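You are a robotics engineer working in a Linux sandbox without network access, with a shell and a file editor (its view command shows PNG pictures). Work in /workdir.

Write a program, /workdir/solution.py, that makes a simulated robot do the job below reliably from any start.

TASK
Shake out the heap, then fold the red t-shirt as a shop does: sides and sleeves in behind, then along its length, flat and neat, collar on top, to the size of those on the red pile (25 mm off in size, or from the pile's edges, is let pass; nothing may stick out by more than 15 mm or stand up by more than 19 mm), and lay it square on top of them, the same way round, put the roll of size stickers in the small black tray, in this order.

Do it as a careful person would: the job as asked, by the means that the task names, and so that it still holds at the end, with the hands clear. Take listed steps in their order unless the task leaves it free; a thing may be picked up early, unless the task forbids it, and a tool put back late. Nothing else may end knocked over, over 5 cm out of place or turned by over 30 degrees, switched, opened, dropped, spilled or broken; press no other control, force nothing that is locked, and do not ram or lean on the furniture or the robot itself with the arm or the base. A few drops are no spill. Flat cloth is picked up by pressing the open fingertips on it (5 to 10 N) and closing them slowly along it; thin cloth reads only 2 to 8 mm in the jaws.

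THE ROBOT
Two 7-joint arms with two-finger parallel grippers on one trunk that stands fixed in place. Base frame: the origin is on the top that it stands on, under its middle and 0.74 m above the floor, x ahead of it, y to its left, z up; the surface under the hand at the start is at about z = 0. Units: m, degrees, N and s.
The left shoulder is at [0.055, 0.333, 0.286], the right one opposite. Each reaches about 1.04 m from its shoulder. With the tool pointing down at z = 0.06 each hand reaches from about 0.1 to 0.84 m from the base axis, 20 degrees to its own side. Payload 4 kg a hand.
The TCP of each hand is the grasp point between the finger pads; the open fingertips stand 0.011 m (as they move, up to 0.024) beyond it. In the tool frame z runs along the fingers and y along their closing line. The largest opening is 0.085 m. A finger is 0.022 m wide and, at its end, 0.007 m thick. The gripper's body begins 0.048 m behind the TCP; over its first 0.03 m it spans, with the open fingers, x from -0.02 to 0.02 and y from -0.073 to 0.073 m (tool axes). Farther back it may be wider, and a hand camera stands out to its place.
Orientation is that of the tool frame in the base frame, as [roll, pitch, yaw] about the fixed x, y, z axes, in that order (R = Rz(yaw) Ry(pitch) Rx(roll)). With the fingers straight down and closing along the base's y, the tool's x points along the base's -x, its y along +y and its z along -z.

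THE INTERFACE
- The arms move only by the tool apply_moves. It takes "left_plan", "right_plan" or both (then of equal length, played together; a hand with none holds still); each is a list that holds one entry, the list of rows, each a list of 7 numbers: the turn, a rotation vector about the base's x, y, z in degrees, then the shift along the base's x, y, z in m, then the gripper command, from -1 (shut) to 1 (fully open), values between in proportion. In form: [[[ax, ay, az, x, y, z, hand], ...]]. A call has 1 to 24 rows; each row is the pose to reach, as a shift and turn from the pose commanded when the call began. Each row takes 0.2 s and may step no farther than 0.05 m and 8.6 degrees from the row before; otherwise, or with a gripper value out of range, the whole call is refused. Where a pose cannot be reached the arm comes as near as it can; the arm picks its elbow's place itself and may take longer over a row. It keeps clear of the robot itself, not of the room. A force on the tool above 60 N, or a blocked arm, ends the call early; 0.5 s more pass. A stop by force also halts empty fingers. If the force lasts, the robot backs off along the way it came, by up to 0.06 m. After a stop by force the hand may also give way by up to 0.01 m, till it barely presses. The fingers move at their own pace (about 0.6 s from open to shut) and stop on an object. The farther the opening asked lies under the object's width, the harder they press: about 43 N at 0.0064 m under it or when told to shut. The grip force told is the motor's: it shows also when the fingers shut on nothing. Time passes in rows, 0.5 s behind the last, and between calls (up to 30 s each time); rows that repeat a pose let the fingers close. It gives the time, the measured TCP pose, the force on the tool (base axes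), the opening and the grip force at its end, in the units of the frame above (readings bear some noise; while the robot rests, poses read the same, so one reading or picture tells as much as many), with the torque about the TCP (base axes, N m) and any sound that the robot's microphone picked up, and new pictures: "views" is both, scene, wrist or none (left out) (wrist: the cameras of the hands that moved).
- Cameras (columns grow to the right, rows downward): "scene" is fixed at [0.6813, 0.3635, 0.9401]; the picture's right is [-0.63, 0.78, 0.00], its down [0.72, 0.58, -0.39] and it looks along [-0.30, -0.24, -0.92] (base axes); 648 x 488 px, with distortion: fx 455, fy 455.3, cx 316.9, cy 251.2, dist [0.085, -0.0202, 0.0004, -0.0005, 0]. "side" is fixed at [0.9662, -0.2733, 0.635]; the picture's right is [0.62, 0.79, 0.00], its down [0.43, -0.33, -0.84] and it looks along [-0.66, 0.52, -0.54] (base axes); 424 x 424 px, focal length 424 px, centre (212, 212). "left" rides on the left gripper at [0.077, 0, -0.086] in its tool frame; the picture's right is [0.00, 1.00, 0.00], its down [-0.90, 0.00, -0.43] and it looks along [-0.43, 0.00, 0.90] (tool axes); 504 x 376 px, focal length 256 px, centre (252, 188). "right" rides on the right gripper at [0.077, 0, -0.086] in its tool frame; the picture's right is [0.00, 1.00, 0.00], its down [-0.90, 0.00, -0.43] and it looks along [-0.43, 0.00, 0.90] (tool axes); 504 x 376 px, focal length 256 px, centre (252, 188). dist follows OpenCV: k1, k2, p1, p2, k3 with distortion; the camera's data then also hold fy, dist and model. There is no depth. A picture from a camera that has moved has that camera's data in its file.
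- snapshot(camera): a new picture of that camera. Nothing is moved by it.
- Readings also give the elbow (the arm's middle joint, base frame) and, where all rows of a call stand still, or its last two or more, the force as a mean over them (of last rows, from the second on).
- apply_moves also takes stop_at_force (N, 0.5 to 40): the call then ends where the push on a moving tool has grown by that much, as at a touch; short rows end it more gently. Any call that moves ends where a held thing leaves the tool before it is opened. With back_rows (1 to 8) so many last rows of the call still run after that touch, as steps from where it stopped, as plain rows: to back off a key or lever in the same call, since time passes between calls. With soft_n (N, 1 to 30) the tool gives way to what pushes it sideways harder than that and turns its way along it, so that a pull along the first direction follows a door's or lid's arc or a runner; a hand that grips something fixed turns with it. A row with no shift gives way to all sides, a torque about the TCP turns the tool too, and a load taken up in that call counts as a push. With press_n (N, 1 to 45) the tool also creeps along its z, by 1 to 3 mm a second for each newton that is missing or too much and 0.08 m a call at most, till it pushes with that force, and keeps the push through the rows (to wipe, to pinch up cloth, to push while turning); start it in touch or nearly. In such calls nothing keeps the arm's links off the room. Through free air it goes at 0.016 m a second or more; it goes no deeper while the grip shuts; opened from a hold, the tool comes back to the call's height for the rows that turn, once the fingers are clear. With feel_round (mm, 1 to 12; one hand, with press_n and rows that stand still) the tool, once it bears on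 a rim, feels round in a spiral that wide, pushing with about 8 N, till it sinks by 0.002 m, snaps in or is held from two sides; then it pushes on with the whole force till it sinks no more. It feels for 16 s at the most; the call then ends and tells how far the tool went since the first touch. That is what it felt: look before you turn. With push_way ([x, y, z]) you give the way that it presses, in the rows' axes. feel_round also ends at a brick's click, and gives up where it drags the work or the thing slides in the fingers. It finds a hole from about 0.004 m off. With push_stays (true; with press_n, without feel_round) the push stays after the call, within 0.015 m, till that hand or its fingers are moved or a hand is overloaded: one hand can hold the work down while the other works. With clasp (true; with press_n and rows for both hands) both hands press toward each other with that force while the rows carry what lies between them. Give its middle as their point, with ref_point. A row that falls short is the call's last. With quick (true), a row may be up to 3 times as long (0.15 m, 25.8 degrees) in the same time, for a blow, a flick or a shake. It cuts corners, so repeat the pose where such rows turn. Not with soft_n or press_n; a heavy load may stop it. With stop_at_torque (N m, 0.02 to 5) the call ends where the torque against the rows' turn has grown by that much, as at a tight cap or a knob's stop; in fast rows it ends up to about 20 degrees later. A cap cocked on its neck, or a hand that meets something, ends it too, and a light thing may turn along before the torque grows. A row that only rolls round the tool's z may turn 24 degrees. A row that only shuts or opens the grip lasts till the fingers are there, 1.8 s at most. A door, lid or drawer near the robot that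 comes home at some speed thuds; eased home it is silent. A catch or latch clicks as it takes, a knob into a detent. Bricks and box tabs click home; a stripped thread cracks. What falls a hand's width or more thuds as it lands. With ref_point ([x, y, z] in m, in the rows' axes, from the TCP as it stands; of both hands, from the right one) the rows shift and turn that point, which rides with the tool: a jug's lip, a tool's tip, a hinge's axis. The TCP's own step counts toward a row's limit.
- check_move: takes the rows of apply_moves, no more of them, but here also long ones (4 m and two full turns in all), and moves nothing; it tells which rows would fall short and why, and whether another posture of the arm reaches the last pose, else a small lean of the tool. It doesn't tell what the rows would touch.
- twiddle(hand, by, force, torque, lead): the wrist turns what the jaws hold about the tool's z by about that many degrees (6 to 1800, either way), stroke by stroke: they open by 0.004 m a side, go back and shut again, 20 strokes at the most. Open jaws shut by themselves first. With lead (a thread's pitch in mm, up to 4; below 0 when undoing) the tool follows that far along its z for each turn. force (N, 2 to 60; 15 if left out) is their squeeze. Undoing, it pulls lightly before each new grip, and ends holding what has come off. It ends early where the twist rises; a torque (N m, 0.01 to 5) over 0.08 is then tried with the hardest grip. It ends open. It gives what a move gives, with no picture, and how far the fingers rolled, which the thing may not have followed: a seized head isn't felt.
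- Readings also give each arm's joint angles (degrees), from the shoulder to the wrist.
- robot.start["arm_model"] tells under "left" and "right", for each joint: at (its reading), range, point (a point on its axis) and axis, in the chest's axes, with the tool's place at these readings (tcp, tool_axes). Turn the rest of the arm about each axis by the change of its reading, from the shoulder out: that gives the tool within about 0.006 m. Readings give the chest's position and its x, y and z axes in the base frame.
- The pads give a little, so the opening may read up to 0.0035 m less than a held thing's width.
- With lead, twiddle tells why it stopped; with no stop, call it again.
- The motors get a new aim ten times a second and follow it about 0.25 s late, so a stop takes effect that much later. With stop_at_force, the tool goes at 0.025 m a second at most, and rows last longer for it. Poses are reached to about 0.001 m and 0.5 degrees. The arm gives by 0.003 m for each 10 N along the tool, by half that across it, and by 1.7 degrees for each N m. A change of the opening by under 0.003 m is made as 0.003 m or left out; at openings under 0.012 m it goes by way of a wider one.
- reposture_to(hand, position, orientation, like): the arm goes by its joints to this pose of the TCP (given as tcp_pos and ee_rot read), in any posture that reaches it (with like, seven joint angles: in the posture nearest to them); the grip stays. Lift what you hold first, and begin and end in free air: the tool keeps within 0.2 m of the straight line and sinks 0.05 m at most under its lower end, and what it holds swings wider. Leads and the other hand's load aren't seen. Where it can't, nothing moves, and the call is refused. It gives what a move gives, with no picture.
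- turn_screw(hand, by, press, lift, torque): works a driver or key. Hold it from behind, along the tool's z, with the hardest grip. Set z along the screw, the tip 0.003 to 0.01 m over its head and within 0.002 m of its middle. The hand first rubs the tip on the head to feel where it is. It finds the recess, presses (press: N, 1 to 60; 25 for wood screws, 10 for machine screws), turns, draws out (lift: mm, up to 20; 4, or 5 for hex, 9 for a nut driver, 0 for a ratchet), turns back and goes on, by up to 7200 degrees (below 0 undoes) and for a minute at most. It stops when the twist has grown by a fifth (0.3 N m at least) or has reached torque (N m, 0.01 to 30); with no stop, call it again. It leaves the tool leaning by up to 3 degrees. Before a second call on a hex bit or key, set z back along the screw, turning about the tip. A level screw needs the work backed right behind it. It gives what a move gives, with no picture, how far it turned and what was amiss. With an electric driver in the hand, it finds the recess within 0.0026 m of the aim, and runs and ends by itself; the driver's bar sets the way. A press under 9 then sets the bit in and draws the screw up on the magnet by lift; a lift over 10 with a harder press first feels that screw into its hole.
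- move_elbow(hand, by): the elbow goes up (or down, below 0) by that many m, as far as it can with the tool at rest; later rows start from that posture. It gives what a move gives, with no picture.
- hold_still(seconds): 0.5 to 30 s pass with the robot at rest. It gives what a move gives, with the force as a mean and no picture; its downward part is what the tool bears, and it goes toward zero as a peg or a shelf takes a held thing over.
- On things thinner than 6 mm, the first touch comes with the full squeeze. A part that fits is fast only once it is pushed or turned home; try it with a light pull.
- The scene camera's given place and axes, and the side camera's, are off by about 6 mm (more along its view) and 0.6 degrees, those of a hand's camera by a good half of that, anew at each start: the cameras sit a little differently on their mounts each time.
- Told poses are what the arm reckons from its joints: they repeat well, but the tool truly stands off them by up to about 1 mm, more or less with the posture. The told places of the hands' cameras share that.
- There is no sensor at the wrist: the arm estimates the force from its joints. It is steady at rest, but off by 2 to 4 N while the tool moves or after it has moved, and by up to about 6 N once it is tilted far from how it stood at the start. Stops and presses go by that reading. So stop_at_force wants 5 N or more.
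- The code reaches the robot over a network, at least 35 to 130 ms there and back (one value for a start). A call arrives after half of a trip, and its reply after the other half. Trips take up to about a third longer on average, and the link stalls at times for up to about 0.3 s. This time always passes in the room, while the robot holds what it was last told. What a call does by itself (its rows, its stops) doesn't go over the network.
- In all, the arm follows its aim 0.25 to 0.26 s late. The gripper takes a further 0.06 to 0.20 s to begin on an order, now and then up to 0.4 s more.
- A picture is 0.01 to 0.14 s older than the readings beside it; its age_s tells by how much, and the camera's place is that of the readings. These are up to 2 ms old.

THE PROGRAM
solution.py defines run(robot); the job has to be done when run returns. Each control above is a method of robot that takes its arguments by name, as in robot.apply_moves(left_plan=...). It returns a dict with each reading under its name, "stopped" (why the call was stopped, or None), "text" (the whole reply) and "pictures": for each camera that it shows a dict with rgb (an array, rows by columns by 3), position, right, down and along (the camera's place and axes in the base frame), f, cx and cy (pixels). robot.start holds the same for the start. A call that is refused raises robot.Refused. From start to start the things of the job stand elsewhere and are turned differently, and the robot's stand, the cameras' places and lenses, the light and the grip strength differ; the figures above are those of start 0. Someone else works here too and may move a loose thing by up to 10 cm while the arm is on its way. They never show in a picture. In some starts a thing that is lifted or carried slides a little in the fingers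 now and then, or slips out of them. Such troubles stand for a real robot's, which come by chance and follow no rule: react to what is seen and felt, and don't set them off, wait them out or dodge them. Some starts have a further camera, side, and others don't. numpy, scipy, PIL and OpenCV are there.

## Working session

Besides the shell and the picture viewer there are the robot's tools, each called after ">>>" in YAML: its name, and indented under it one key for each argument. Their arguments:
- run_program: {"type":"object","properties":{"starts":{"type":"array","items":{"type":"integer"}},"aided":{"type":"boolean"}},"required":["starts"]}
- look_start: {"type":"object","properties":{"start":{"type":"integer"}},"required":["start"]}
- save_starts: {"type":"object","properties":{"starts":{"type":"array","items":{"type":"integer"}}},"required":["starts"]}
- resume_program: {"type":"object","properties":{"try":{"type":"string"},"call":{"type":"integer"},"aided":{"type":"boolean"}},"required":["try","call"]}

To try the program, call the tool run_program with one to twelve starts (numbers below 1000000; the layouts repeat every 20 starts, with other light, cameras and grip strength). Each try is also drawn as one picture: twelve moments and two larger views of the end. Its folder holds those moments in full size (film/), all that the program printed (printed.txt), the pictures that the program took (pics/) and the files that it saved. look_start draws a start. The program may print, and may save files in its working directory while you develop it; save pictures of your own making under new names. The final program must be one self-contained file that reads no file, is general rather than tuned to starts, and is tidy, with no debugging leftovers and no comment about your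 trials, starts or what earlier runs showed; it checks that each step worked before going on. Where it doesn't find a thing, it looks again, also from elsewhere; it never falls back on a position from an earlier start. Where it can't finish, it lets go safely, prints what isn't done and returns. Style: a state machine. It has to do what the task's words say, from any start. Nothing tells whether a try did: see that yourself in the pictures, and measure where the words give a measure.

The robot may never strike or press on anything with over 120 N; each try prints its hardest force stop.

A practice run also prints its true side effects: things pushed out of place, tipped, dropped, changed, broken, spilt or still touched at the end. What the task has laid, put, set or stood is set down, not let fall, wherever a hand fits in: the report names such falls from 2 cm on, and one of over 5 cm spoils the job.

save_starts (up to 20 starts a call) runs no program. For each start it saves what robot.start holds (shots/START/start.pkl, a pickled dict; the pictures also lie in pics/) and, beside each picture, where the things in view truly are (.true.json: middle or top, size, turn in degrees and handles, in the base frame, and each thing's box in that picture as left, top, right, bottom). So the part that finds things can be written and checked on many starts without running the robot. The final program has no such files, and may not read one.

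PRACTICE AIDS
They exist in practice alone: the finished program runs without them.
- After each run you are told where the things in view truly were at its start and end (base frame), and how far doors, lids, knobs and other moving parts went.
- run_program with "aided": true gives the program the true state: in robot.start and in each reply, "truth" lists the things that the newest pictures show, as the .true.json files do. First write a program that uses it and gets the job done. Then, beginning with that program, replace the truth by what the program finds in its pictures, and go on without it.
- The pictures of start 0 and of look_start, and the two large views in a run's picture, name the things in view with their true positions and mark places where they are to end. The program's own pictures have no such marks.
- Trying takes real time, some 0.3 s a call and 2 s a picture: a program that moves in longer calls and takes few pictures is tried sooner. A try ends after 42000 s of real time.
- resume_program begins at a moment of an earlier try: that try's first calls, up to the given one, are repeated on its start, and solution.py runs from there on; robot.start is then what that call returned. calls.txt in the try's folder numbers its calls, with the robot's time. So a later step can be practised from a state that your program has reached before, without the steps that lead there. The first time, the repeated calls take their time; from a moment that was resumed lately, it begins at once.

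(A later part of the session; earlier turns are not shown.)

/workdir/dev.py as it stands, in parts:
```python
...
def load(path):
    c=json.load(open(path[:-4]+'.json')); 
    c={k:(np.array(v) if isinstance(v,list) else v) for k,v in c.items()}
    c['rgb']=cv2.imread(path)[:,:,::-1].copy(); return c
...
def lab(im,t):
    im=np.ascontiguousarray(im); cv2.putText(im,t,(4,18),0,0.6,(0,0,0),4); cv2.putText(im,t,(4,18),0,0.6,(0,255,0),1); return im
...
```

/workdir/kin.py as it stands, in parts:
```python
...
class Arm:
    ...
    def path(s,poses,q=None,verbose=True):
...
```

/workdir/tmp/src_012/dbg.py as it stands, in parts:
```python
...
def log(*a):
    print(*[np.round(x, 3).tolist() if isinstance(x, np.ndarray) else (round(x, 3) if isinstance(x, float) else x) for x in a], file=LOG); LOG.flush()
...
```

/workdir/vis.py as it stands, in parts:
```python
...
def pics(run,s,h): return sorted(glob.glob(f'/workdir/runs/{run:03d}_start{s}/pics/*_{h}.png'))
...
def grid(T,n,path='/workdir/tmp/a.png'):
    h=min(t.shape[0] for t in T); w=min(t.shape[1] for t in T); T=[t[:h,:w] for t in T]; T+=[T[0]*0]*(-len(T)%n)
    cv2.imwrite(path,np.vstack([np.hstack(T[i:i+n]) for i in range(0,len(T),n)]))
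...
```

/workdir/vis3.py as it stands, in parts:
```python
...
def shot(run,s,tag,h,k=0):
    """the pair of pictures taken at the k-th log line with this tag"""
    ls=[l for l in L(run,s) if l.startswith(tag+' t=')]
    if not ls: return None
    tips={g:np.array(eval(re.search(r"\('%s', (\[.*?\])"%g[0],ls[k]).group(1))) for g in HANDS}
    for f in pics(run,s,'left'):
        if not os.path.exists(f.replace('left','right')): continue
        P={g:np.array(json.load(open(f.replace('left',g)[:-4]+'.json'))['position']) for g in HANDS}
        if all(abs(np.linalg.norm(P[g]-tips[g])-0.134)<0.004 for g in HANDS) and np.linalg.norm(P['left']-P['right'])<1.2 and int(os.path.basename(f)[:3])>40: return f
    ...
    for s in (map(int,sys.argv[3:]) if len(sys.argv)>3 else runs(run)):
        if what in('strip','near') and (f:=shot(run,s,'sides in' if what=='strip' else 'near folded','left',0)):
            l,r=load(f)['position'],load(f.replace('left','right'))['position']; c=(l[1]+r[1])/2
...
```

View /workdir/tmp/b.png

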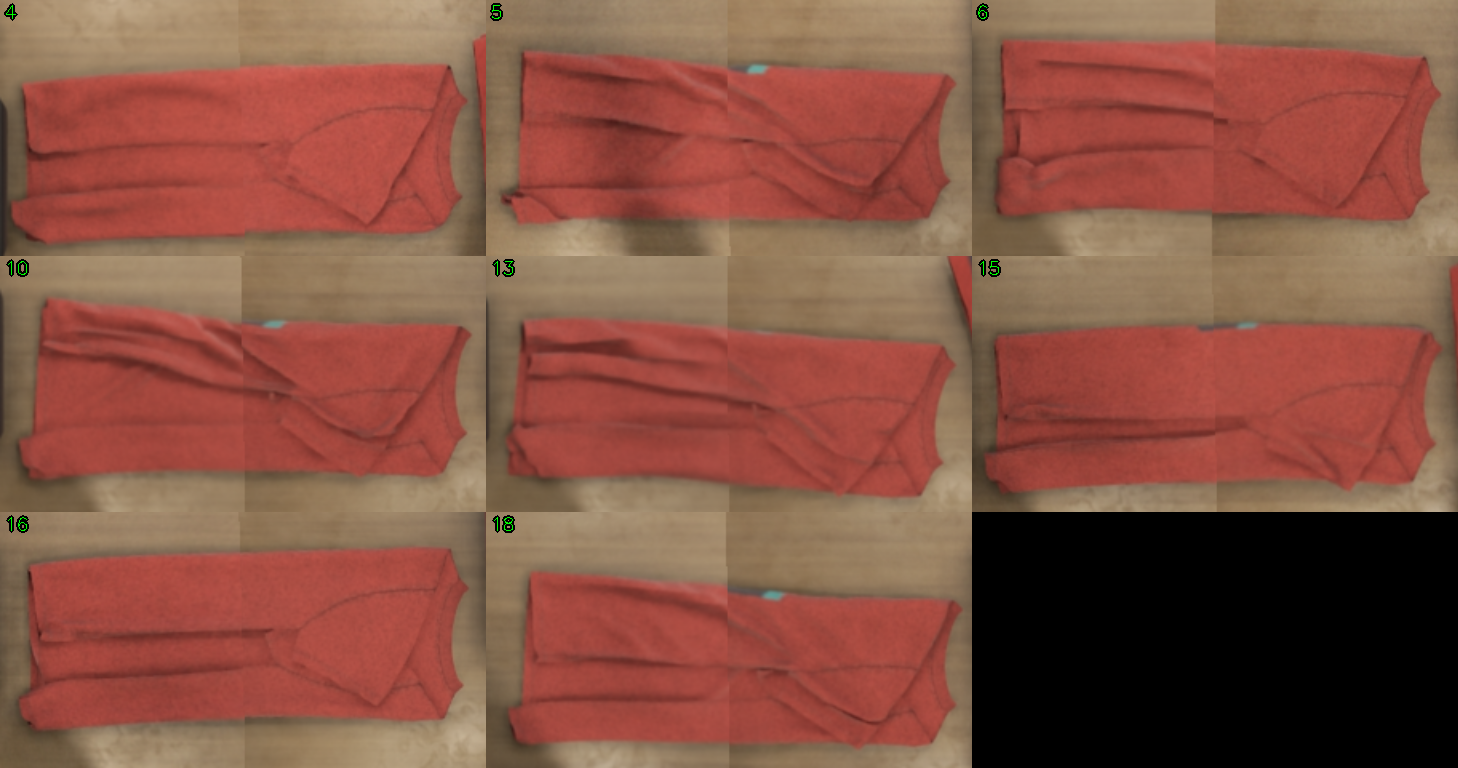

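View /workdir/tmp/a.png

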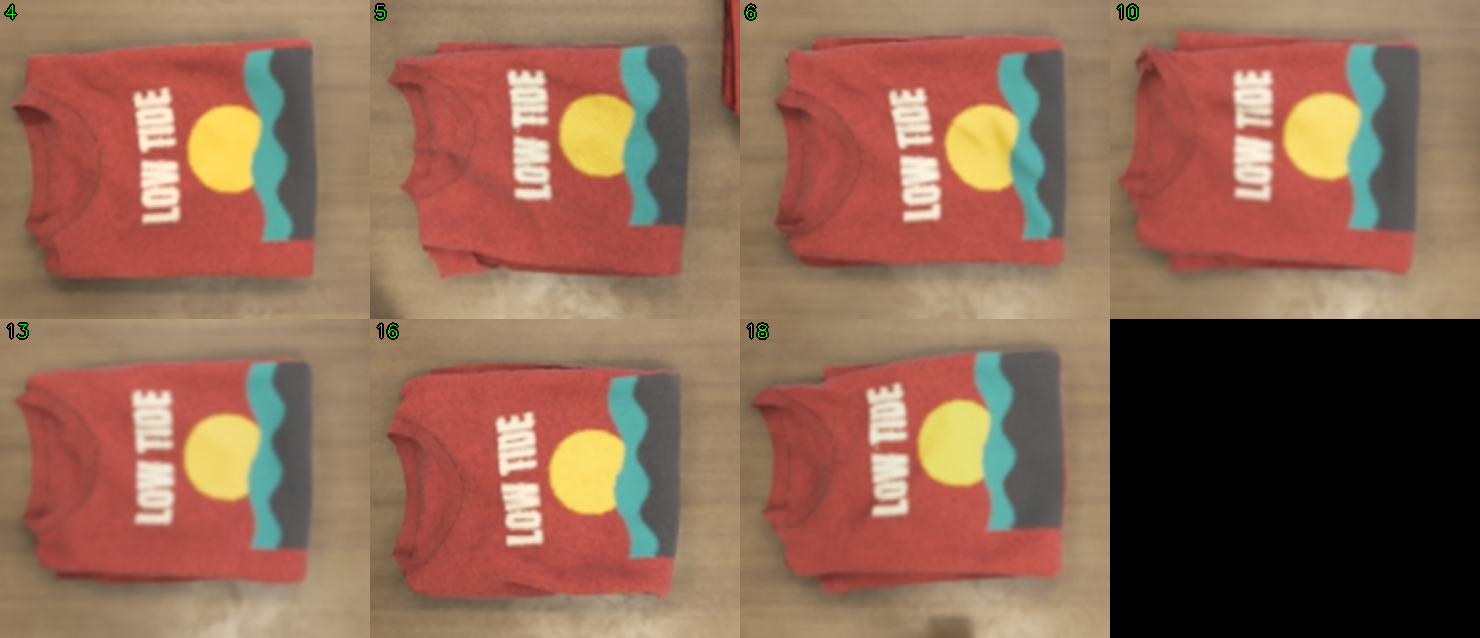

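```bash
cd /workdir; for s in 4 6 16 5 10 13 15 18; do echo "## $s"; awk '/^== fold_far/{p=1} /^== fold_length/{p=0} p' runs/012_start$s/log.txt | grep -E "^(far grips|pinched|far over|setback|Trouble|trouble|pulled)" | sed -E 's/real=[0-9]+//' | cut -c1-190; done; grep -n "ARCH\|CUFF_GRIP\|^HEM\|^CUFF\|^SEAM\|^ARMPIT\|^NECK" src/[1-6]*.py | head
```

```text
## 4
pinched t=191.9  ('l', [0.427, 0.296, 0.42], [0.4, 0.7, -0.5], 0.0852, 1) ('r', [0.652, -0.135, 0.001], [-1.3, -0.6, 7.4], 0.0032, -52) 
pulled in t=198.1  ('l', [0.396, 0.29, 0.421], [1.4, 1.5, 1.0], 0.0852, 0) ('r', [0.412, -0.19, 0.421], [-0.5, -0.9, 0.5], 0.0852, 2) 
far grips tip [0.654, -0.145] cuff [0.714, -0.135] corner [0.562, 0.382] [0.014, 0.012, 0.012, 0.013, 0.011, 0.011, 0.009]
pinched t=208.1  ('l', [0.541, 0.363, 0.002], [3.6, -0.7, 3.7], 0.0028, -54) ('r', [0.65, -0.145, 0.149], [-0.6, -1.0, -0.7], 0.0852, -12) 
pinched t=213.6  ('l', [0.541, 0.363, 0.002], [3.4, -0.5, 4.1], 0.0028, -54) ('r', [0.639, -0.142, 0.002], [0.1, 0.6, 5.4], 0.0032, -10) 
far over t=217.0  ('l', [0.345, 0.355, 0.016], [0.8, -1.5, 2.4], 0.0024, -52) ('r', [0.297, -0.152, 0.014], [-0.7, 0.3, 0.7], 0.0032, -7) 
## 6
far grips tip [0.741, -0.074] cuff [0.744, -0.068] corner [0.613, 0.453] [-0.002, -0.003, -0.003, -0.005, -0.006, -0.006, -0.007]
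pinched t=202.9  ('l', [0.575, 0.436, 0.002], [2.1, -0.8, 5.1], 0.0027, -53) ('r', [0.742, -0.075, 0.15], [-1.3, -2.8, 1.6], 0.0848, -5) 
pinched t=208.1  ('l', [0.575, 0.436, 0.002], [2.1, -0.6, 5.7], 0.0027, -53) ('r', [0.725, -0.069, 0.004], [-0.9, -1.3, 7.1], 0.0032, -5) 
far over t=211.4  ('l', [0.411, 0.439, 0.015], [0.4, 0.4, 0.9], 0.0027, -55) ('r', [0.327, -0.069, 0.012], [0.5, -2.2, 2.2], 0.0032, -4) 
## 16
far grips tip [0.748, -0.065] cuff [0.758, -0.071] corner [0.624, 0.447] [-0.003, -0.002, -0.002, -0.001, -0.001, -0.003, -0.003]
pinched t=197.5  ('l', [0.591, 0.429, 0.002], [2.5, -0.2, 4.6], 0.0028, -54) ('r', [0.757, -0.068, 0.151], [-0.8, 2.5, -0.8], 0.0851, 17) 
pinched t=203.0  ('l', [0.591, 0.429, 0.002], [2.3, 0.0, 4.6], 0.0028, -54) ('r', [0.734, -0.062, 0.003], [0.9, 0.3, 6.5], 0.0028, 15) 
far over t=206.6  ('l', [0.382, 0.421, 0.016], [1.4, 0.0, 1.1], 0.0028, -55) ('r', [0.345, -0.079, 0.014], [2.2, 0.2, 3.0], 0.0028, 10) 
## 5
far grips tip [0.748, 0.121] cuff [0.757, 0.12] corner [0.601, 0.633] [0.007, 0.004, 0.005, 0.005, 0.003, 0.001, 0.001]
pinched t=187.7  ('l', [0.57, 0.614, 0.002], [4.4, -1.1, 6.8], 0.0035, -46) ('r', [0.758, 0.114, 0.151], [-2.1, 0.3, 0.0], 0.085, 23) 
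pinched t=202.2  ('l', [0.57, 0.614, 0.002], [4.2, -0.9, 6.6], 0.0035, -46) ('r', [0.737, 0.126, 0.006], [-3.7, 1.5, 6.2], 0.0039, 23) 
far over t=206.0  ('l', [0.394, 0.61, 0.016], [1.5, -0.8, 4.4], 0.0027, -49) ('r', [0.324, 0.109, 0.012], [0.0, 0.7, 2.5], 0.0039, 13) 
## 10
far grips tip [0.748, -0.048] cuff [0.757, -0.04] corner [0.6, 0.468] [0.004, 0.005, 0.002, 0.003, 0.001, 0.001, -0.001]
pinched t=192.1  ('l', [0.571, 0.449, 0.002], [2.8, -0.7, 6.4], 0.0026, -59) ('r', [0.758, -0.049, 0.15], [0.6, 0.1, 0.7], 0.0851, 18) 
pinched t=199.5  ('l', [0.561, 0.449, 0.002], [2.5, -1.2, 4.0], 0.0026, -55) ('r', [0.758, -0.049, 0.15], [0.1, -0.3, 0.7], 0.0851, 18) 
pinched t=206.9  ('l', [0.554, 0.45, 0.002], [0.9, -2.0, 5.7], 0.0023, -51) ('r', [0.758, -0.049, 0.15], [0.7, 0.4, 0.6], 0.0851, 18) 
far grips tip [0.748, -0.048] cuff [0.755, -0.036] corner [0.571, 0.466] [0.017, 0.014, 0.012, 0.007, 0.003, -0.002, -0.004]
pinched t=229.7  ('l', [0.538, 0.446, 0.003], [1.5, -2.4, 4.4], 0.0036, -48) ('r', [0.757, -0.052, 0.15], [0.5, 0.8, -0.5], 0.0851, 18) 
pinched t=235.0  ('l', [0.538, 0.446, 0.003], [1.5, -2.3, 4.1], 0.0036, -48) ('r', [0.734, -0.043, 0.003], [-2.1, 2.1, 7.2], 0.0033, 16) 
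far over t=238.7  ('l', [0.426, 0.443, 0.015], [2.1, -0.7, 0.4], 0.0036, -48) ('r', [0.328, -0.06, 0.012], [2.0, 1.0, 2.8], 0.0033, 12) 
## 13
far grips tip [0.737, -0.055] cuff [0.738, -0.053] corner [0.596, 0.461] [0.01, 0.01, 0.011, 0.011, 0.011, 0.008, 0.009]
pinched t=197.4  ('l', [0.572, 0.443, 0.002], [2.2, -0.3, 9.0], 0.0024, -55) ('r', [0.734, -0.053, 0.15], [-0.3, 0.9, -0.3], 0.0853, 17) 
pinched t=204.8  ('l', [0.564, 0.442, 0.002], [2.9, 1.1, 3.0], 0.0024, -51) ('r', [0.734, -0.054, 0.15], [0.6, 1.0, 1.0], 0.0853, 17) 
pinched t=212.1  ('l', [0.558, 0.442, 0.002], [4.3, -0.5, 6.3], 0.0017, -51) ('r', [0.734, -0.054, 0.15], [-1.0, 1.2, 0.1], 0.0853, 17) 
far grips tip [0.737, -0.055] cuff [0.74, -0.052] corner [0.558, 0.456] [0.028, 0.026, 0.021, 0.018, 0.013, 0.011]
pinched t=232.0  ('l', [0.538, 0.437, 0.003], [3.1, -0.8, 6.7], 0.0044, -50) ('r', [0.734, -0.053, 0.15], [1.6, 0.3, 0.4], 0.0853, 15) 
pinched t=236.9  ('l', [0.538, 0.437, 0.003], [3.0, -0.8, 6.6], 0.0044, -50) ('r', [0.721, -0.052, 0.002], [-0.6, -0.7, 6.5], 0.0031, 16) 
far over t=240.5  ('l', [0.419, 0.436, 0.015], [2.7, 1.9, 1.1], 0.0044, -50) ('r', [0.305, -0.06, 0.012], [0.4, -0.3, 0.2], 0.0031, 11) 
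## 15
pinched t=208.1  ('l', [0.423, 0.324, 0.42], [-1.1, -0.1, -2.3], 0.0851, -1) ('r', [0.703, -0.095, 0.002], [-0.9, 1.3, 7.0], 0.0061, -38) 
pulled in t=217.8  ('l', [0.428, 0.319, 0.42], [-1.3, 0.9, -0.4], 0.0851, -1) ('r', [0.431, -0.162, 0.42], [-0.8, 0.0, 0.5], 0.0847, 2) 
far grips tip [0.714, -0.099] cuff [0.736, -0.115] corner [0.596, 0.411] [0.004, 0.004, 0.004, 0.005, 0.005, 0.006, 0.003]
pinched t=228.1  ('l', [0.57, 0.392, 0.001], [-0.3, 0.7, 5.1], 0.0032, -57) ('r', [0.713, -0.106, 0.149], [0.2, 0.2, 0.8], 0.0847, -13) 
pinched t=233.0  ('l', [0.57, 0.392, 0.001], [-0.5, 0.9, 5.1], 0.0032, -57) ('r', [0.699, -0.095, 0.002], [-0.1, 1.0, 7.7], 0.0036, -12) 
far over t=236.7  ('l', [0.337, 0.386, 0.015], [-0.9, 0.0, 0.7], 0.0032, -58) ('r', [0.286, -0.128, 0.013], [0.4, 0.5, 2.4], 0.0036, -8) 
## 18
pinched t=203.7  ('l', [0.427, 0.325, 0.42], [-0.8, -0.3, 0.1], 0.0848, -1) ('r', [0.651, -0.122, 0.003], [-2.7, 0.6, 6.1], 0.0052, -39) 
pulled in t=210.3  ('l', [0.437, 0.326, 0.42], [-0.8, -1.0, -0.4], 0.0848, -1) ('r', [0.43, -0.154, 0.42], [0.0, 0.5, 1.0], 0.0852, 20) 
far grips tip [0.645, -0.144] cuff [0.735, -0.114] corner [0.611, 0.393] [0.002, 0.002, 0.003, 0.003, 0.003, 0.003, 0.003]
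pinched t=221.3  ('l', [0.582, 0.374, 0.002], [1.6, -1.3, 5.6], 0.0028, -55) ('r', [0.638, -0.144, 0.15], [-1.5, 0.7, 1.2], 0.0852, 2) 
pinched t=231.2  ('l', [0.582, 0.374, 0.002], [1.5, -1.2, 5.7], 0.0028, -55) ('r', [0.63, -0.139, 0.003], [-1.5, -0.8, 7.0], 0.0052, 2) 
far over t=234.6  ('l', [0.343, 0.37, 0.015], [0.4, -0.1, -0.1], 0.0028, -55) ('r', [0.294, -0.123, 0.014], [-0.8, 1.1, 3.7], 0.0048, 1) 
src/40_cloth.py:5:NECK = [(0.025, 0.0), (0.019, 0.042), (0.0, 0.076), (0.013, 0.094)]
src/40_cloth.py:6:SEAM, CUFF_TOP, CUFF_LOW, ARMPIT, HEM = (0.056, 0.218), (0.155, 0.384), (0.278, 0.31), (0.263, 0.257), (0.672, 0.252)
src/50_job.py:11:CUFF_GRIP = 0.016       # how far from its tip a cuff is held
src/50_job.py:15:ARCH = ((-0.7, 0.35), (0.0, 0.7), (0.65, 0.45), (1.0, 0.0))   # a flap's way over its fold line, in flap lengths
```

```bash
cd /workdir; cat > tmp/z.py <<'E'
import sys; sys.path.insert(0,'/workdir')
from vis3 import *
T=[]
for s in (6,5,10,13,15,18):
    f=shot(12,s,'sides in','left',0).replace('left','right'); p=load(f)['position']
    im=cv2.imread(f)[:,:,::-1]; im=cv2.resize(im[40:330,60:470],None,fx=1.25,fy=1.25,interpolation=cv2.INTER_CUBIC).astype(float)
    g=im[...,0]; g=np.clip((g-cv2.GaussianBlur(g,(0,0),12))*5+140,0,255)
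    T.append(lab(np.dstack([g]*3).astype(np.uint8),str(s)))
grid(T,3)
E
python tmp/z.py; for s in 6 5 10; do grep -A1 -E "^(near folded|far over|swept|sides in)" runs/012_start$s/log.txt | grep "\[\[" | cut -c1-150; echo; done
```

```text
     [[0.316, 0.471, 0.004], [0.605, 0.457, 0.002], [0.723, -0.089, 0.005], [0.449, -0.038, 0.01]] neck [0.354, -0.187, 0.002] top 0.035 open 0.75
     [[0.316, 0.472, 0.004], [0.412, 0.457, 0.022], [0.326, -0.076, 0.008], [0.447, -0.039, 0.005]] neck [0.351, -0.187, 0.002] top 0.035 open 0.49
     [[0.316, 0.472, 0.004], [0.403, 0.457, 0.015], [0.266, -0.074, 0.022], [0.445, -0.04, 0.005]] neck [0.349, -0.187, 0.002] top 0.035 open 0.49
     [[0.316, 0.472, 0.004], [0.403, 0.457, 0.015], [0.266, -0.074, 0.022], [0.445, -0.04, 0.005]] neck [0.349, -0.187, 0.002] top 0.035 open 0.49

     [[0.261, 0.656, 0.012], [0.603, 0.639, 0.002], [0.736, 0.1, 0.006], [0.42, 0.138, 0.011]] neck [0.373, -0.024, 0.002] top 0.027 open 0.78
     [[0.261, 0.655, 0.012], [0.395, 0.632, 0.02], [0.326, 0.098, 0.009], [0.411, 0.144, 0.014]] neck [0.373, -0.022, 0.003] top 0.032 open 0.51
     [[0.265, 0.652, 0.012], [0.389, 0.622, 0.014], [0.241, 0.092, 0.016], [0.401, 0.142, 0.014]] neck [0.359, -0.024, 0.005] top 0.035 open 0.47
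     [[0.265, 0.652, 0.012], [0.389, 0.622, 0.014], [0.241, 0.092, 0.016], [0.401, 0.142, 0.014]] neck [0.359, -0.024, 0.005] top 0.035 open 0.47

     [[0.274, 0.488, 0.002], [0.6, 0.47, 0.002], [0.738, -0.069, 0.006], [0.428, -0.046, 0.01]] neck [0.377, -0.196, 0.002] top 0.031 open 0.78
     [[0.274, 0.488, 0.002], [0.568, 0.466, 0.005], [0.738, -0.069, 0.006], [0.428, -0.046, 0.01]] neck [0.377, -0.196, 0.002] top 0.031 open 0.77
     [[0.274, 0.488, 0.002], [0.426, 0.461, 0.015], [0.334, -0.069, 0.01], [0.427, -0.045, 0.005]] neck [0.377, -0.194, 0.002] top 0.031 open 0.51
     [[0.278, 0.486, 0.002], [0.432, 0.444, 0.013], [0.241, -0.071, 0.016], [0.415, -0.047, 0.006]] neck [0.366, -0.194, 0.003] top 0.033 open 0.46
     [[0.278, 0.486, 0.002], [0.432, 0.444, 0.013], [0.241, -0.071, 0.016], [0.415, -0.047, 0.006]] neck [0.366, -0.194, 0.003] top 0.033 open 0.46
     [[0.288, 0.468, 0.002], [0.432, 0.445, 0.013], [0.235, -0.075, 0.023], [0.408, -0.061, 0.006]] neck [0.362, -0.211, 0.002] top 0.032 open 0.49
```

View /workdir/tmp/a.png

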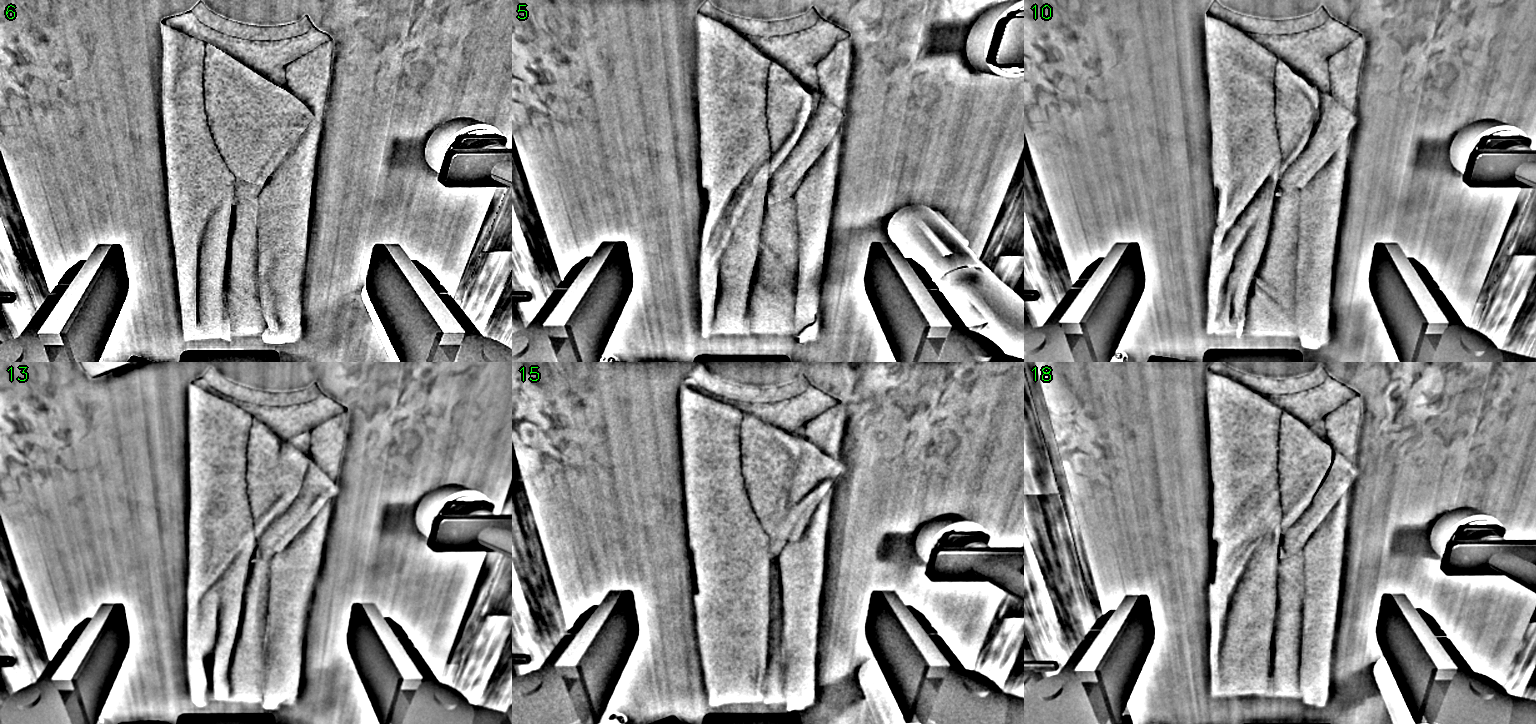

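```bash
cd /workdir; ls tmp | grep -E "src_|variants_"; grep -n -A6 "far over'" tmp/src_011/70_fold.py | cut -c1-220; python - <<'E'
import re,json,glob,os,numpy as np
for run in (8,11,12):
    try: V=json.load(open(f'tmp/variants_{run:03d}.json'))
    except Exception: V={}
    for d in sorted(glob.glob(f'runs/{run:03d}_start*'),key=lambda x:int(x.split('start')[1])):
        L=open(d+'/log.txt').read().split('\n'); s=d.split('start')[1]
        i=[k for k,l in enumerate(L) if l.startswith('far over')]
        if not i: continue
        out=[]
        hand=eval(re.search(r"\('r', (\[.*?\])",L[i[0]]).group(1))
        for k in range(i[0],min(i[0]+12,len(L))):
            if L[k].startswith('     [['):
                P=eval(re.search(r'\[\[.*\]\]',L[k]).group(0)); n=eval(re.search(r'neck (\[.*?\])',L[k]).group(1))
                c=min(P[2:],key=lambda p:abs(p[0]-hand[0]+0.03)); out.append(f"{L[k-1].split(' t=')[0][:6]} {c[0]-hand[0]:+.3f}/{c[2]:.3f} n{n[0]:.3f} {re.search(r'top ([0-9.]+)',L[k]).group(1)}")
                if L[k-1].startswith('sides in'): break
        print(run,s,{k:v for k,v in V.get(s,{}).items() if k in('sweep','taken','sweepz','flick','cuff','brush')},' | '.join(out[:1]+out[-1:]))
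E
```

```text
src_007
src_008
src_011
src_011b
src_012
variants_011.json
variants_012.json
133:        show(self.arms, 'far over')
134-        held, marks = [self.holds(h) for h in HANDS], {h: self.arms.tip(h)[:2] for h in HANDS}
135-        self.let_go({h: inward for h in HANDS}, wipe=VARIANT.get('farwipe', 0.0))
136-        show(self.arms, 'let go')
137-        if not all(held):
138-            raise Trouble('the far side slipped from the fingers', 'fold_far')
139-        if VARIANT.get('sweep'):
8 0 {} far ov +0.003/0.010 n0.375 0.033 | sides  -0.007/0.023 n0.375 0.032
8 1 {} far ov +0.006/0.011 n0.375 0.032 | sides  -0.005/0.018 n0.374 0.032
8 4 {} far ov -0.010/0.015 n0.354 0.059 | sides  -0.014/0.036 n0.352 0.055
8 5 {} far ov +0.005/0.012 n0.390 0.032 | sides  -0.013/0.032 n0.378 0.035
8 6 {} far ov +0.001/0.008 n0.379 0.043 | sides  -0.015/0.028 n0.367 0.041
8 9 {} far ov +0.006/0.016 n0.392 0.044 | sides  -0.006/0.017 n0.382 0.044
8 11 {} far ov +0.017/0.016 n0.351 0.03 | sides  +0.001/0.033 n0.350 0.035
8 12 {} far ov +0.001/0.011 n0.352 0.032 | sides  -0.011/0.031 n0.352 0.037
8 14 {} far ov +0.000/0.012 n0.352 0.032 | sides  -0.013/0.021 n0.352 0.037
8 15 {} far ov +0.011/0.011 n0.352 0.039 | sides  -0.007/0.030 n0.351 0.039
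8 18 {} far ov +0.004/0.015 n0.365 0.043 | sides  -0.002/0.020 n0.365 0.034
11 0 {'sweep': 0.016} far ov +0.005/0.009 n0.376 0.032 | sides  -0.056/0.020 n0.373 0.031
11 1 {'cuff': 0.008} far ov -0.006/0.007 n0.373 0.031 | sides  -0.022/0.023 n0.372 0.03
11 3 {'sweep': 0.013} far ov +0.003/0.008 n0.374 0.031 | patted -0.066/0.019 n0.366 0.023
11 4 {'cuff': 0.008} far ov -0.010/0.012 n0.353 0.032 | sides  -0.047/0.015 n0.353 0.028
11 5 {'sweep': 0.016} far ov +0.001/0.013 n0.391 0.031 | patted -0.055/0.013 n0.391 0.027
11 6 {'cuff': 0.008, 'sweep': 0.016} far ov -0.004/0.007 n0.383 0.03 | sides  -0.065/0.020 n0.370 0.029
11 9 {'cuff': 0.012} far ov +0.002/0.011 n0.377 0.032 | sides  -0.042/0.018 n0.374 0.035
11 11 {'cuff': 0.008} far ov -0.002/0.009 n0.345 0.034 | sides  -0.015/0.023 n0.345 0.037
11 12 {'sweep': 0.013} far ov -0.001/0.010 n0.347 0.031 | sides  -0.063/0.016 n0.347 0.027
11 14 {'cuff': 0.012, 'taken': 0.045} far ov -0.003/0.011 n0.356 0.031 | sides  -0.017/0.022 n0.355 0.034
11 15 {'sweep': 0.016} far ov +0.013/0.018 n0.351 0.027 | patted -0.073/0.013 n0.351 0.028
11 18 {'cuff': 0.008} far ov -0.005/0.009 n0.350 0.029 | sides  -0.048/0.022 n0.350 0.029
12 4 {} far ov +0.000/0.011 n0.338 0.029 | sides  -0.057/0.020 n0.336 0.028
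12 5 {} far ov +0.002/0.009 n0.373 0.032 | sides  -0.083/0.016 n0.359 0.035
12 6 {} far ov -0.001/0.008 n0.351 0.035 | sides  -0.061/0.022 n0.349 0.035
12 10 {} far ov +0.006/0.010 n0.377 0.031 | sides  -0.087/0.016 n0.366 0.033
12 13 {} far ov +0.006/0.010 n0.361 0.034 | sides  -0.088/0.023 n0.325 0.032
12 15 {} far ov +0.001/0.012 n0.351 0.048 | sides  -0.062/0.024 n0.350 0.029
12 16 {} far ov +0.003/0.016 n0.370 0.033 | sides  -0.063/0.013 n0.370 0.023
12 18 {} far ov -0.002/0.010 n0.349 0.031 | sides  -0.076/0.020 n0.341 0.031
```

```bash
cd /workdir; sed -n 139,147p tmp/src_011/70_fold.py | cut -c1-260; grep -n -A22 "def let_go" src/50_job.py | cut -c1-200; grep -n -A8 "^def to(" src/*.py | cut -c1-200; for s in 5 10 13 6; do grep "^swept" runs/012_start$s/log.txt | cut -c1-170; done
```

```text
        if VARIANT.get('sweep'):
            z = VARIANT['sweep']
            self.move({'right': [to(above(marks['right'] + on * inward, z + up), gap=0.016, rows=2)
                                 for on, up in ((-0.06, 0.04), (-0.06, 0.0), (0.035, 0.0), (0.05, 0.05))]}, 0.15)
            show(self.arms, 'swept')
        if VARIANT.get('pat'):
            self.pat({'left': marks['left'] - 0.02 * inward, 'right': marks['right']})
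        self.frame = strip
        return 'fold_length'
180:    def let_go(self, hands, gap=0.025, rise=0.07):
181-        """Open the fingers a little and lift them off. Given a way for each hand, only the finger on that side moves."""
182-        ways = {}
183-        for hand in hands:
184-            state = self.arms.state(hand)
185-            way = above(hands[hand], 0) if isinstance(hands, dict) else np.zeros(3)
186-            ways[hand] = [to(state[:3] + share * gap * way + [0, 0, up], gap=gap, lean=state[4:6], rows=2)
187-                          for share, up in ((0.5, 0.0), (0.5, 0.0), (0.65, 0.02), (0.65, rise))]
188-        self.move(ways)
189-
190-    def lifted(self, hand, z=0.2):
191-        return to(above(self.arms.tip(hand), max(z, self.arms.tip(hand)[2])))
192-
193-    # ---- the table and the things on it
194-
195-    def survey(self):
196-        for hand in ('right', 'left'):
197-            self.arms.unwind(hand, np.array([0.42, 0.3 * SIDE[hand], 0.40, 180 * SIDE[hand], 0, 0]))
198-        return 'find_things'
199-
200-    def find_things(self):
201-        for x, y in ((0.5, 0.32), (0.42, 0.24), (0.58, 0.44)):
202-            left, right = self.look(left=peer('left', [x, y], 0.62, 180), right=peer('right', [x, y - 0.64], 0.62, -180), hide_pile=False)
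src/10_motion.py:80:def to(p=None, yaw=None, gap=None, lean=None, rows=1):
src/10_motion.py-81-    """A waypoint of the fingertips; what is left out stays, but a new place is met upright if it can be."""
src/10_motion.py-82-    if lean is None and p is not None:
src/10_motion.py-83-        lean = (0.0, 0.0)
src/10_motion.py-84-    return {'p': p, 'yaw': yaw, 'lean': lean, 'gap': gap, 'rows': rows}
src/10_motion.py-85-
src/10_motion.py-86-
src/10_motion.py-87-class Arms:
src/10_motion.py-88-    """Moves the fingertips of one or both hands through waypoints."""
swept t=211.9 real=7450 ('l', [0.377, 0.609, 0.087], [-0.5, 0.5, -0.2], 0.0254, -57) ('r', [0.275, 0.108, 0.063], [-2.3, 2.6, -3.1], 0.016, 14) 
swept t=243.8 real=7915 ('l', [0.41, 0.443, 0.085], [1.0, -0.6, 0.5], 0.0248, -57) ('r', [0.278, -0.061, 0.064], [-0.9, 0.7, -1.4], 0.0158, 15) 
swept t=245.5 real=8423 ('l', [0.404, 0.436, 0.085], [1.3, 0.1, -1.2], 0.0248, -61) ('r', [0.255, -0.06, 0.063], [1.4, -0.1, -3.1], 0.0163, 16) 
swept t=217.2 real=7429 ('l', [0.396, 0.438, 0.084], [0.5, -0.5, 0.1], 0.0248, -65) ('r', [0.277, -0.068, 0.063], [-1.3, -1.8, -0.4], 0.0165, -5) 
```

```bash
cd /workdir; awk '/^== fold_length/{p=1} p' runs/012_start15/log.txt | sed -E 's/real=[0-9]+//' | cut -c1-200 | head -34; grep "^found" runs/012_start15/log.txt | cut -c1-200; ls runs/012_start15/film
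```

```text
== fold_length
unwinding left [-146.9, 4.5, -148.6, 85.1, 2.3, 98.8, -91.5]
sides in t=253.1  ('l', [0.336, 0.317, 0.42], [-2.1, 0.4, -1.8], 0.0851, -15) ('r', [0.348, -0.162, 0.42], [0.8, -0.3, -0.1], 0.0851, -6) 
     [[0.26, 0.438, 0.014], [0.321, 0.401, 0.022], [0.224, -0.144, 0.024], [0.412, -0.099, 0.005]] neck [0.35, -0.244, 0.005] top 0.029 open 0.48
strip [0.337, 0.074] 91.09 0.689 0.244 top [0.342, 0.345, 0.332, 0.326, 0.323, 0.325, 0.33, 0.334, 0.319] near [0.113, 0.128, 0.137, 0.121, 0.118, 0.119, 0.121, 0.12, 0.121, 0.123, 0.124, 0.126, 0.13]
edge grips ('left', [0.437, -0.257], 181, [-5.0, -0.0]) ('right', [0.236, -0.236], -179, [-10.0, -0.0]) 0.054
pinched t=260.7  ('l', [0.435, -0.232, 0.005], [-0.7, -0.9, 4.3], 0.0279, -32) ('r', [0.236, -0.209, 0.005], [-0.2, -0.9, 6.6], 0.0, -10) 
     [[0.26, 0.438, 0.014], [0.321, 0.401, 0.022], [0.224, -0.144, 0.024], [0.411, -0.1, 0.005]] neck [0.344, -0.233, 0.008] top 0.029 open 0.47
edge grips ('right', [0.236, -0.232], -179, [-12.0, 5.0]) 0.062
pinched t=268.7  ('l', [0.435, -0.231, 0.005], [-2.0, -0.6, 4.7], 0.0279, -31) ('r', [0.236, -0.203, 0.005], [-1.2, -2.4, 8.1], 0.0047, -14) 
     [[0.26, 0.438, 0.014], [0.32, 0.401, 0.022], [0.223, -0.143, 0.023], [0.41, -0.1, 0.005]] neck [0.344, -0.226, 0.013] top 0.03 open 0.46
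held at {'left': array([ 0.03838888, -0.10191818]), 'right': array([0.0702949, 0.1030634])} fold 0.38 drag 0.228 neck [0.337, -0.271] hem [0.325, 0.418]
dragged t=272.4  ('l', [0.443, -0.488, 0.067], [-2.1, 0.6, -2.6], 0.0279, -34) ('r', [0.237, -0.461, 0.068], [-0.8, 1.4, -0.8], 0.0029, 0) 
     [[0.157, 0.174, 0.014], [0.222, 0.145, 0.02], [0.203, -0.396, 0.054], [0.356, -0.309, 0.078]] neck [0.288, -0.373, 0.053] top 0.098 open 0.39
hem corner [0.442, 0.188] None
turned over t=279.6  ('l', [0.43, 0.223, 0.018], [0.0, 0.6, -1.6], 0.0279, -29) ('r', [0.226, 0.189, 0.02], [-1.4, -1.6, 3.6], 0.0029, -32) 
     [[0.158, 0.213, 0.014], [0.222, 0.185, 0.004], [0.257, -0.01, 0.009], [0.336, 0.029, 0.013]] neck [0.262, 0.111, 0.044] top 0.081 open 0.24
let go t=282.0  ('l', [0.429, 0.242, 0.088], [-2.2, 0.1, -1.8], 0.03, -37) ('r', [0.225, 0.208, 0.089], [-0.7, 0.2, 0.6], 0.0296, -35) 
     [[0.159, 0.224, 0.014], [0.222, 0.192, 0.013], [0.256, -0.001, 0.009], [0.336, 0.038, 0.013]] neck [0.264, 0.12, 0.041] top 0.08 open 0.24
== stack
unwinding left [-0.9, 1.7, -62.3, 80.7, 11.8, 92.5, -60.3]
pile again (array([0.00713244, 0.01441636]), 28.47999772764337, np.float64(0.3924800000000004), np.float64(0.2795000000000003))
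TROUBLE the outline of the folded shirt is not seen
== stack
unwinding left [20.3, 0.5, -40.2, 81.1, 10.7, 92.4, -59.6]
pile again (array([0.00017855, 0.00144862]), -0.010387040360171795, np.float64(0.3908400000000003), np.float64(0.27800000000000036))
TROUBLE the outline of the folded shirt is not seen
== stack
pile again (array([0.0005931 , 0.00145975]), 0.01522772732513289, np.float64(0.3918400000000003), np.float64(0.2775000000000003))
TROUBLE the outline of the folded shirt is not seen
== give_up
heaped t=303.6  ('l', [0.361, 0.498, 0.38], [-1.2, 1.0, -2.3], 0.0851, 7) ('r', [0.359, -0.423, 0.379], [0.8, 0.3, 0.0], 0.0847, 3) 
     [[0.159, 0.224, 0.014], [0.222, 0.192, 0.013], [0.256, -0.001, 0.009], [0.336, 0.038, 0.013]] neck [0.264, 0.12, 0.041] top 0.08 open 0.24
== return_tray
found [0.453, 0.291] [0.381, -0.437] 3.905 0.351 0.273 [0.462, 0.447] 0.728
00_0s.png
01_25s.png
02_46s.png
03_66s.png
04_83s.png
05_100s.png
06_133s.png
07_163s.png
08_197s.png
09_237s.png
10_285s.png
11_323s.png
```

```bash
cd /workdir; sed -n 1,179p src/50_job.py | cut -c1-190; head -20 runs/012_start15/printed.txt | cut -c1-200
```

```text
# ---------------------------------------------------------------- the job

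FAST = 0.5
LAST_START = 640        # after so many seconds the shirt is not begun anew
AFRESH = ('start_over', 'gather', 'shake', 'take_off')
WAY_OUT = {'survey': 'done', 'find_things': 'done', 'clear_roll': 'leave', 'clear_tray': 'give_up', 'return_tray': 'leave',
           'stow_roll': 'leave', 'check_roll': 'leave', 'give_up': 'leave', 'leave': 'done'}   # when a state fails for good
JOBS = {'shirt': 'the shirt does not lie folded on the pile', 'roll': 'the roll of stickers is not in the tray'}
CUFF_GRIP = 0.016       # how far from its tip a cuff is held
ROLL_GRIP = 0.009       # how high the fingertips stand when they take the roll
SHOULDER_GRIP = 0.05   # how far down from the collar's peaks a shoulder is held
APART = {'left': np.array([-10.0, 0.0]), 'right': np.array([14.0, 0.0])}   # leans that keep the wrists apart
ARCH = ((-0.7, 0.35), (0.0, 0.7), (0.65, 0.45), (1.0, 0.0))   # a flap's way over its fold line, in flap lengths


class Trouble(Exception):
    """A step did not work. It names the state to go on with, unless the same one is to be tried again."""

    def __init__(self, what, state=None):
        super().__init__(what)
        self.state = state


def peer(hand, spot, height, yaw):
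    """The waypoint that aims a hand's camera at a spot, from as nearly above it as the arm reaches."""
    outward = unit(np.asarray(spot)[:2] - SHOULDER[hand][:2])
    for back in np.arange(0.0, 0.5, 0.01):
        lean = -12 * along(yaw) + np.degrees(np.arctan2(back, height)) * outward
        p = above(np.asarray(spot)[:2] - back * outward, height) + tool_rotation(yaw, lean).apply([-0.077, 0, 0.086 + TIP])
        if reaches(hand, p, lean[None])[0]:
            return to(p, yaw, WIDE, lean)
    return to(above(spot, height - 0.12), yaw, WIDE)


def stance(hand, p, closing, usual=None, wanted=(0.0, 0.0), tilt=0.0):
    """Yaw and lean at p that close the fingers as nearly along this heading as the reach allows.

    Both fingertips are level, unless the tool is to tilt that way.
    """
    usual = 160 * SIDE[hand] if usual is None else usual
    options = []
    for twist in range(-90, 91, 5):
        yaw = wrap(closing - 90, usual, 180) + twist
        for less in np.arange(0, tilt + 1, 3):
            tilted = (tilt - less) * along(closing + twist)
            lean = least_lean(hand, p, tilted + along(yaw) * (along(yaw) @ wanted), along(yaw))
            if lean is not None and 45 <= yaw * SIDE[hand] <= 285 and abs(wrist_roll(hand, p, yaw, lean)) < 166:
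                aside = lean - tilted
                cost = abs(twist) + 2 * less + 0.9 * np.linalg.norm(aside - wanted) + 3 * max(0, np.linalg.norm(aside) - 28)
                options.append((cost, yaw, lean))
    if not options:
        raise Trouble('a place is out of reach')
    return min(options, key=lambda option: option[0])[1:]


class Job:
    """The state machine: each state is a method that gives the name of the next."""

    def __init__(self, robot):
        self.robot, self.arms = robot, Arms(robot)
        self.move = self.arms.move
        self.pile = self.basket = self.table_edge = self.tray_home = None
        self.roll = self.tray = None   # where they were last seen or left
        self.frame = None           # where the flat shirt lies: the middle of its collar and the way to its hem
        self.packet = None          # where the folded shirt lies
        self.corner = None          # where a corner lies that the shirt is to be lifted by
        self.hem = None             # where the hem is to be drawn back to
        self.shoulder_yaw = None
        self.stacked = False
        self.setbacks = Counter()
        self.undone = dict(JOBS)

    # ---- looking

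    def views(self, hands, hide_pile=True):
        """The newest pictures of these hands, blind to the other arm and to the pile."""
        views = []
        for hand in hands:
            view = View(self.arms.reply['pictures'][hand], self.arms.width(hand))
            other = HANDS[hand == 'left']
            p, turn = self.arms.tcp(other)
            wrist = p + turn.apply([0, 0, -0.31])
            view.hide(p + turn.apply([[0, 0, 0], [0, 0.04, -0.07], [0, -0.04, -0.07], [0.07, 0, -0.1]]), 0.045)
            view.hide([p + turn.apply([0, 0, -0.1]), wrist], 0.06)
            view.hide(np.linspace(wrist, self.arms.reply[other + '_elbow'], 5), 0.06)
            views.append(self.without_pile(view) if hide_pile else view)
        return views

    def without_pile(self, view):
        view.hide([above(c, z) for c in self.pile.corners(0.008) for z in (0, PILE_TOP)])
        return view

    def look(self, hide_pile=True, **ways):
        """Move hands to where they see well, and take their pictures."""
        ways = {h: (w if isinstance(w, list) else [w]) + [to()] for h, w in ways.items()}
        self.move(ways, FAST, views='wrist')
        if any(h not in (self.arms.reply.get('pictures') or {}) for h in ways):
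            self.move({h: to() for h in ways}, views='wrist')
        views = self.views(list(ways), hide_pile)
        for hand in ways:
            self.arms.keep_elbow_up(hand)
        return views

    def bench(self):
        """The part of the table where the shirt may lie."""
        return (GRID_X > 0.125) & (GRID_X < self.table_edge - 0.004) & (GRID_Y < self.basket[1] + 0.01)

    def pile_side(self):
        return self.pile.corners()[:, 1].max()

    # ---- handling cloth

    def holds(self, hand):
        return self.arms.gap[hand] == 0 and 0.0012 < self.arms.width(hand) < 0.03

    def pinch(self, grips, gap, z=0.003, anchors=None, force=7):
        """Press the open fingertips on the cloth and shut them along it. grips: hand -> (place, yaw, lean).

        With an anchor way, the finger on that side stays where it is and the other comes to it.
        """
        short = 0.013 * (gap / WIDE) ** 2
        self.move({h: to(above(p, z + 0.045), yaw, gap, lean) for h, (p, yaw, lean) in grips.items()}, FAST)
        tips = {h: above(p, z + 0.004) + short * tool_rotation(yaw, lean).apply([0, 0, 1]) for h, (p, yaw, lean) in grips.items()}
        self.move({h: to(tips[h], lean=grips[h][2]) for h in grips}, 0.15)
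        ways = {}
        for hand, (_, yaw, lean) in grips.items():
            closing, state = tool_rotation(yaw, lean).apply([0, 1, 0])[:2], self.arms.state(hand)
            drift = (unit(closing) @ anchors[hand]) * gap / 2 if anchors else 0.0
            shut = state[:3] + above(drift * closing, 0) - short * above(np.radians(lean), 0)
            ways[hand] = [to(rows=3), to(shut, gap=0.0, lean=state[4:6], rows=5), to()]
        self.move(ways, press_n=force)
        show(self.arms, 'pinched')

    def take_edges(self, edges, inward, depth, tilt, least, usual=None, leans=None):
        """Scoop up all layers at these points of an edge, and try again where the jaws hold less than least.

        The tool tilts so that the outer finger runs on the table and pushes the edge up against the inner one.
        """
        empty = list(edges)
        for deeper, steeper in ((0.0, 0), (0.008, 5), (0.016, 2)):
            gap = depth + deeper + 0.016
            z = max(0.006, gap / 2 * np.sin(np.radians(tilt + steeper)) + 0.001)
            places = {h: edges[h] + (depth + deeper - gap / 2) * inward[h] for h in empty}
            grips = {h: (p, *stance(h, above(p, z), heading(inward[h]), (usual or {}).get(h), (leans or {}).get(h, (0.0, 0.0)),
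                                    tilt + steeper)) for h, p in places.items()}
            log('edge grips', *[(h, np.round(p, 3).tolist(), round(y), np.round(l).tolist()) for h, (p, y, l) in grips.items()], gap)
            self.move({h: to(above(p, np.clip(self.arms.tip(h)[2], 0.07, 0.14)), yaw, gap, lean - inward[h] * (lean @ inward[h]))
                       for h, (p, yaw, lean) in grips.items()}, FAST)
            self.pinch(grips, gap, z, inward)
            empty = [h for h in empty if self.arms.width(h) < least]
            if not empty:
                return
            self.let_go({h: -inward[h] for h in empty}, depth + deeper)
        self.let_go({h: -inward[h] for h in edges if h not in empty})
        raise Trouble('the edge of the cloth cannot be pinched')

    def carry(self, stations, speed, **options):
        """Move the cloth with both hands. False if it has slipped or the move was stopped."""
        self.move({h: [station[h] for station in stations] for h in HANDS}, speed, **options)
        stopped = self.arms.reply['stopped'] and 'stop_at_force' not in options
        return not stopped and all(self.holds(h) for h in HANDS)

    def carry_on(self, stations, speed):
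        if not self.carry(stations, speed):
            raise Trouble('the cloth has slipped from the fingers', 'start_over')

    def lift(self, stations, speed, keeper=None, state=None):
        """Take the cloth up. If it slips, lay it back where it was and let go, with all hands but the keeper."""
        homes = {h: self.arms.state(h) for h in HANDS}
        if self.carry(stations, speed):
            return
        if keeper and not self.holds(keeper):
            raise Trouble('the cloth has slipped from the fingers', 'start_over')
        self.move({h: [to(s[:3] + [0, 0, up], s[3], lean=s[4:6]) for up in (0.05, 0.008)] for h, s in homes.items() if self.holds(h)})
        self.let_go([h for h in HANDS if h != keeper])
        raise Trouble('the cloth has slipped from the fingers', state)

Setback in stack: the outline of the folded shirt is not seen.
Setback in stack: the outline of the folded shirt is not seen.
Setback in stack: the outline of the folded shirt is not seen.
Not done: the shirt does not lie folded on the pile; the roll of stickers is not in the tray.
```

```bash
cd /workdir; ls runs/012_start15/pics | grep png | tail -18 | tr '\n' ' '; python - <<'E'
from vis import *
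F=pics(12,15,'left'); R=pics(12,15,'right')
import json
for f in F[-9:]: print(f[-12:],np.round(load(f)['position'],2))
E
```

```text
084_right.png 095_left.png 095_right.png 097_left.png 097_right.png 110_left.png 110_right.png 124_left.png 124_right.png 127_left.png 127_right.png 130_left.png 130_right.png 132_left.png 132_right.png 138_left.png 139_left.png 145_left.png 097_left.png [0.6  0.31 0.26]
110_left.png [0.34 0.39 0.53]
124_left.png [0.51 0.02 0.25]
127_left.png [0.33 0.06 0.55]
130_left.png [0.33 0.06 0.55]
132_left.png [0.33 0.06 0.55]
138_left.png [0.45 0.29 0.5 ]
139_left.png [0.52 0.54 0.33]
145_left.png [0.42 0.29 0.33]
```

```bash
cd /workdir; python - <<'E'
from vis import *
d='runs/012_start15/pics/'
grid([lab(cv2.imread(d+n+'.png')[:,:,::-1].copy(),n) for n in ('110_right','124_left','124_right','127_left','127_right')],3)
E
grep -n -B2 -A40 "def move" src/10_motion.py | sed -n 1,75p | cut -c1-170
```

```text
150-        return [{h: begin[h] + u * (end[h] - begin[h]) for h in begin} for u in shares]
151-
152:    def move(self, ways, speed=0.24, views=None, **options):
153-        """Run the waypoints of each hand in step. False if the move was stopped or fell short."""
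154-        if not ways:
155-            return True
156-        ways = {h: w if isinstance(w, list) else [w] for h, w in ways.items()}
157-        quick = speed > 0.25
158-        now = {h: self.state(h) for h in ways}
159-        rows = []
160-        for i in range(max(len(w) for w in ways.values())):
161-            goal, least = {h: s.copy() for h, s in now.items()}, 1
162-            for h, way in ways.items():
163-                point = way[i] if i < len(way) else to()
164-                least = max(least, point['rows'])
165-                for key, part in (('p', slice(0, 3)), ('yaw', 3), ('lean', slice(4, 6)), ('gap', 6)):
166-                    if point[key] is not None:
167-                        goal[h][part] = point[key]
168-            rows += self.leg(now, goal, 0.2 * speed, 17.0 if quick else 7.6, least)
169-            now = goal
170-        if quick:
171-            options['quick'] = True
172-        while rows:
173-            rows = self.play(rows, 3 if quick else 1, views, options)
174-            if self.reply['stopped']:
175-                return False
176-        return 'press_n' in options or all(np.linalg.norm(self.tip(h) - now[h][:3]) < 0.015 for h in ways)
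177-
178-    def play(self, rows, scale, views, options):
179-        """Send as many rows as one call takes; gives back the rest."""
180-        origin = {h: self.tcp(h) for h in rows[0]}
181-        last, plans, rest = dict(origin), {h: [] for h in origin}, list(rows)
182-        for _ in range(24):
183-            poses = {h: self.pose(h, rest[0][h]) for h in origin}
184-            turns = {h: (poses[h][1] * last[h][1].inv()).as_rotvec() for h in origin}
185-            excess = max(max(np.linalg.norm(poses[h][0] - last[h][0]) / 0.0498, np.degrees(np.linalg.norm(turns[h])) / 8.5)
186-                         for h in origin) / scale
187-            share = 1 / np.ceil(max(excess, 1))
188-            for h, (p, turn) in origin.items():
189-                last[h] = (last[h][0] + share * (poses[h][0] - last[h][0]), Rotation.from_rotvec(share * turns[h]) * last[h][1])
190-                self.gap[h] = rest[0][h][6]
191-                grip = np.clip(2 * self.gap[h] / WIDE - 1, -1, 1)
192-                plans[h].append(np.r_[np.degrees((last[h][1] * turn.inv()).as_rotvec()), last[h][0] - p, grip].tolist())
```

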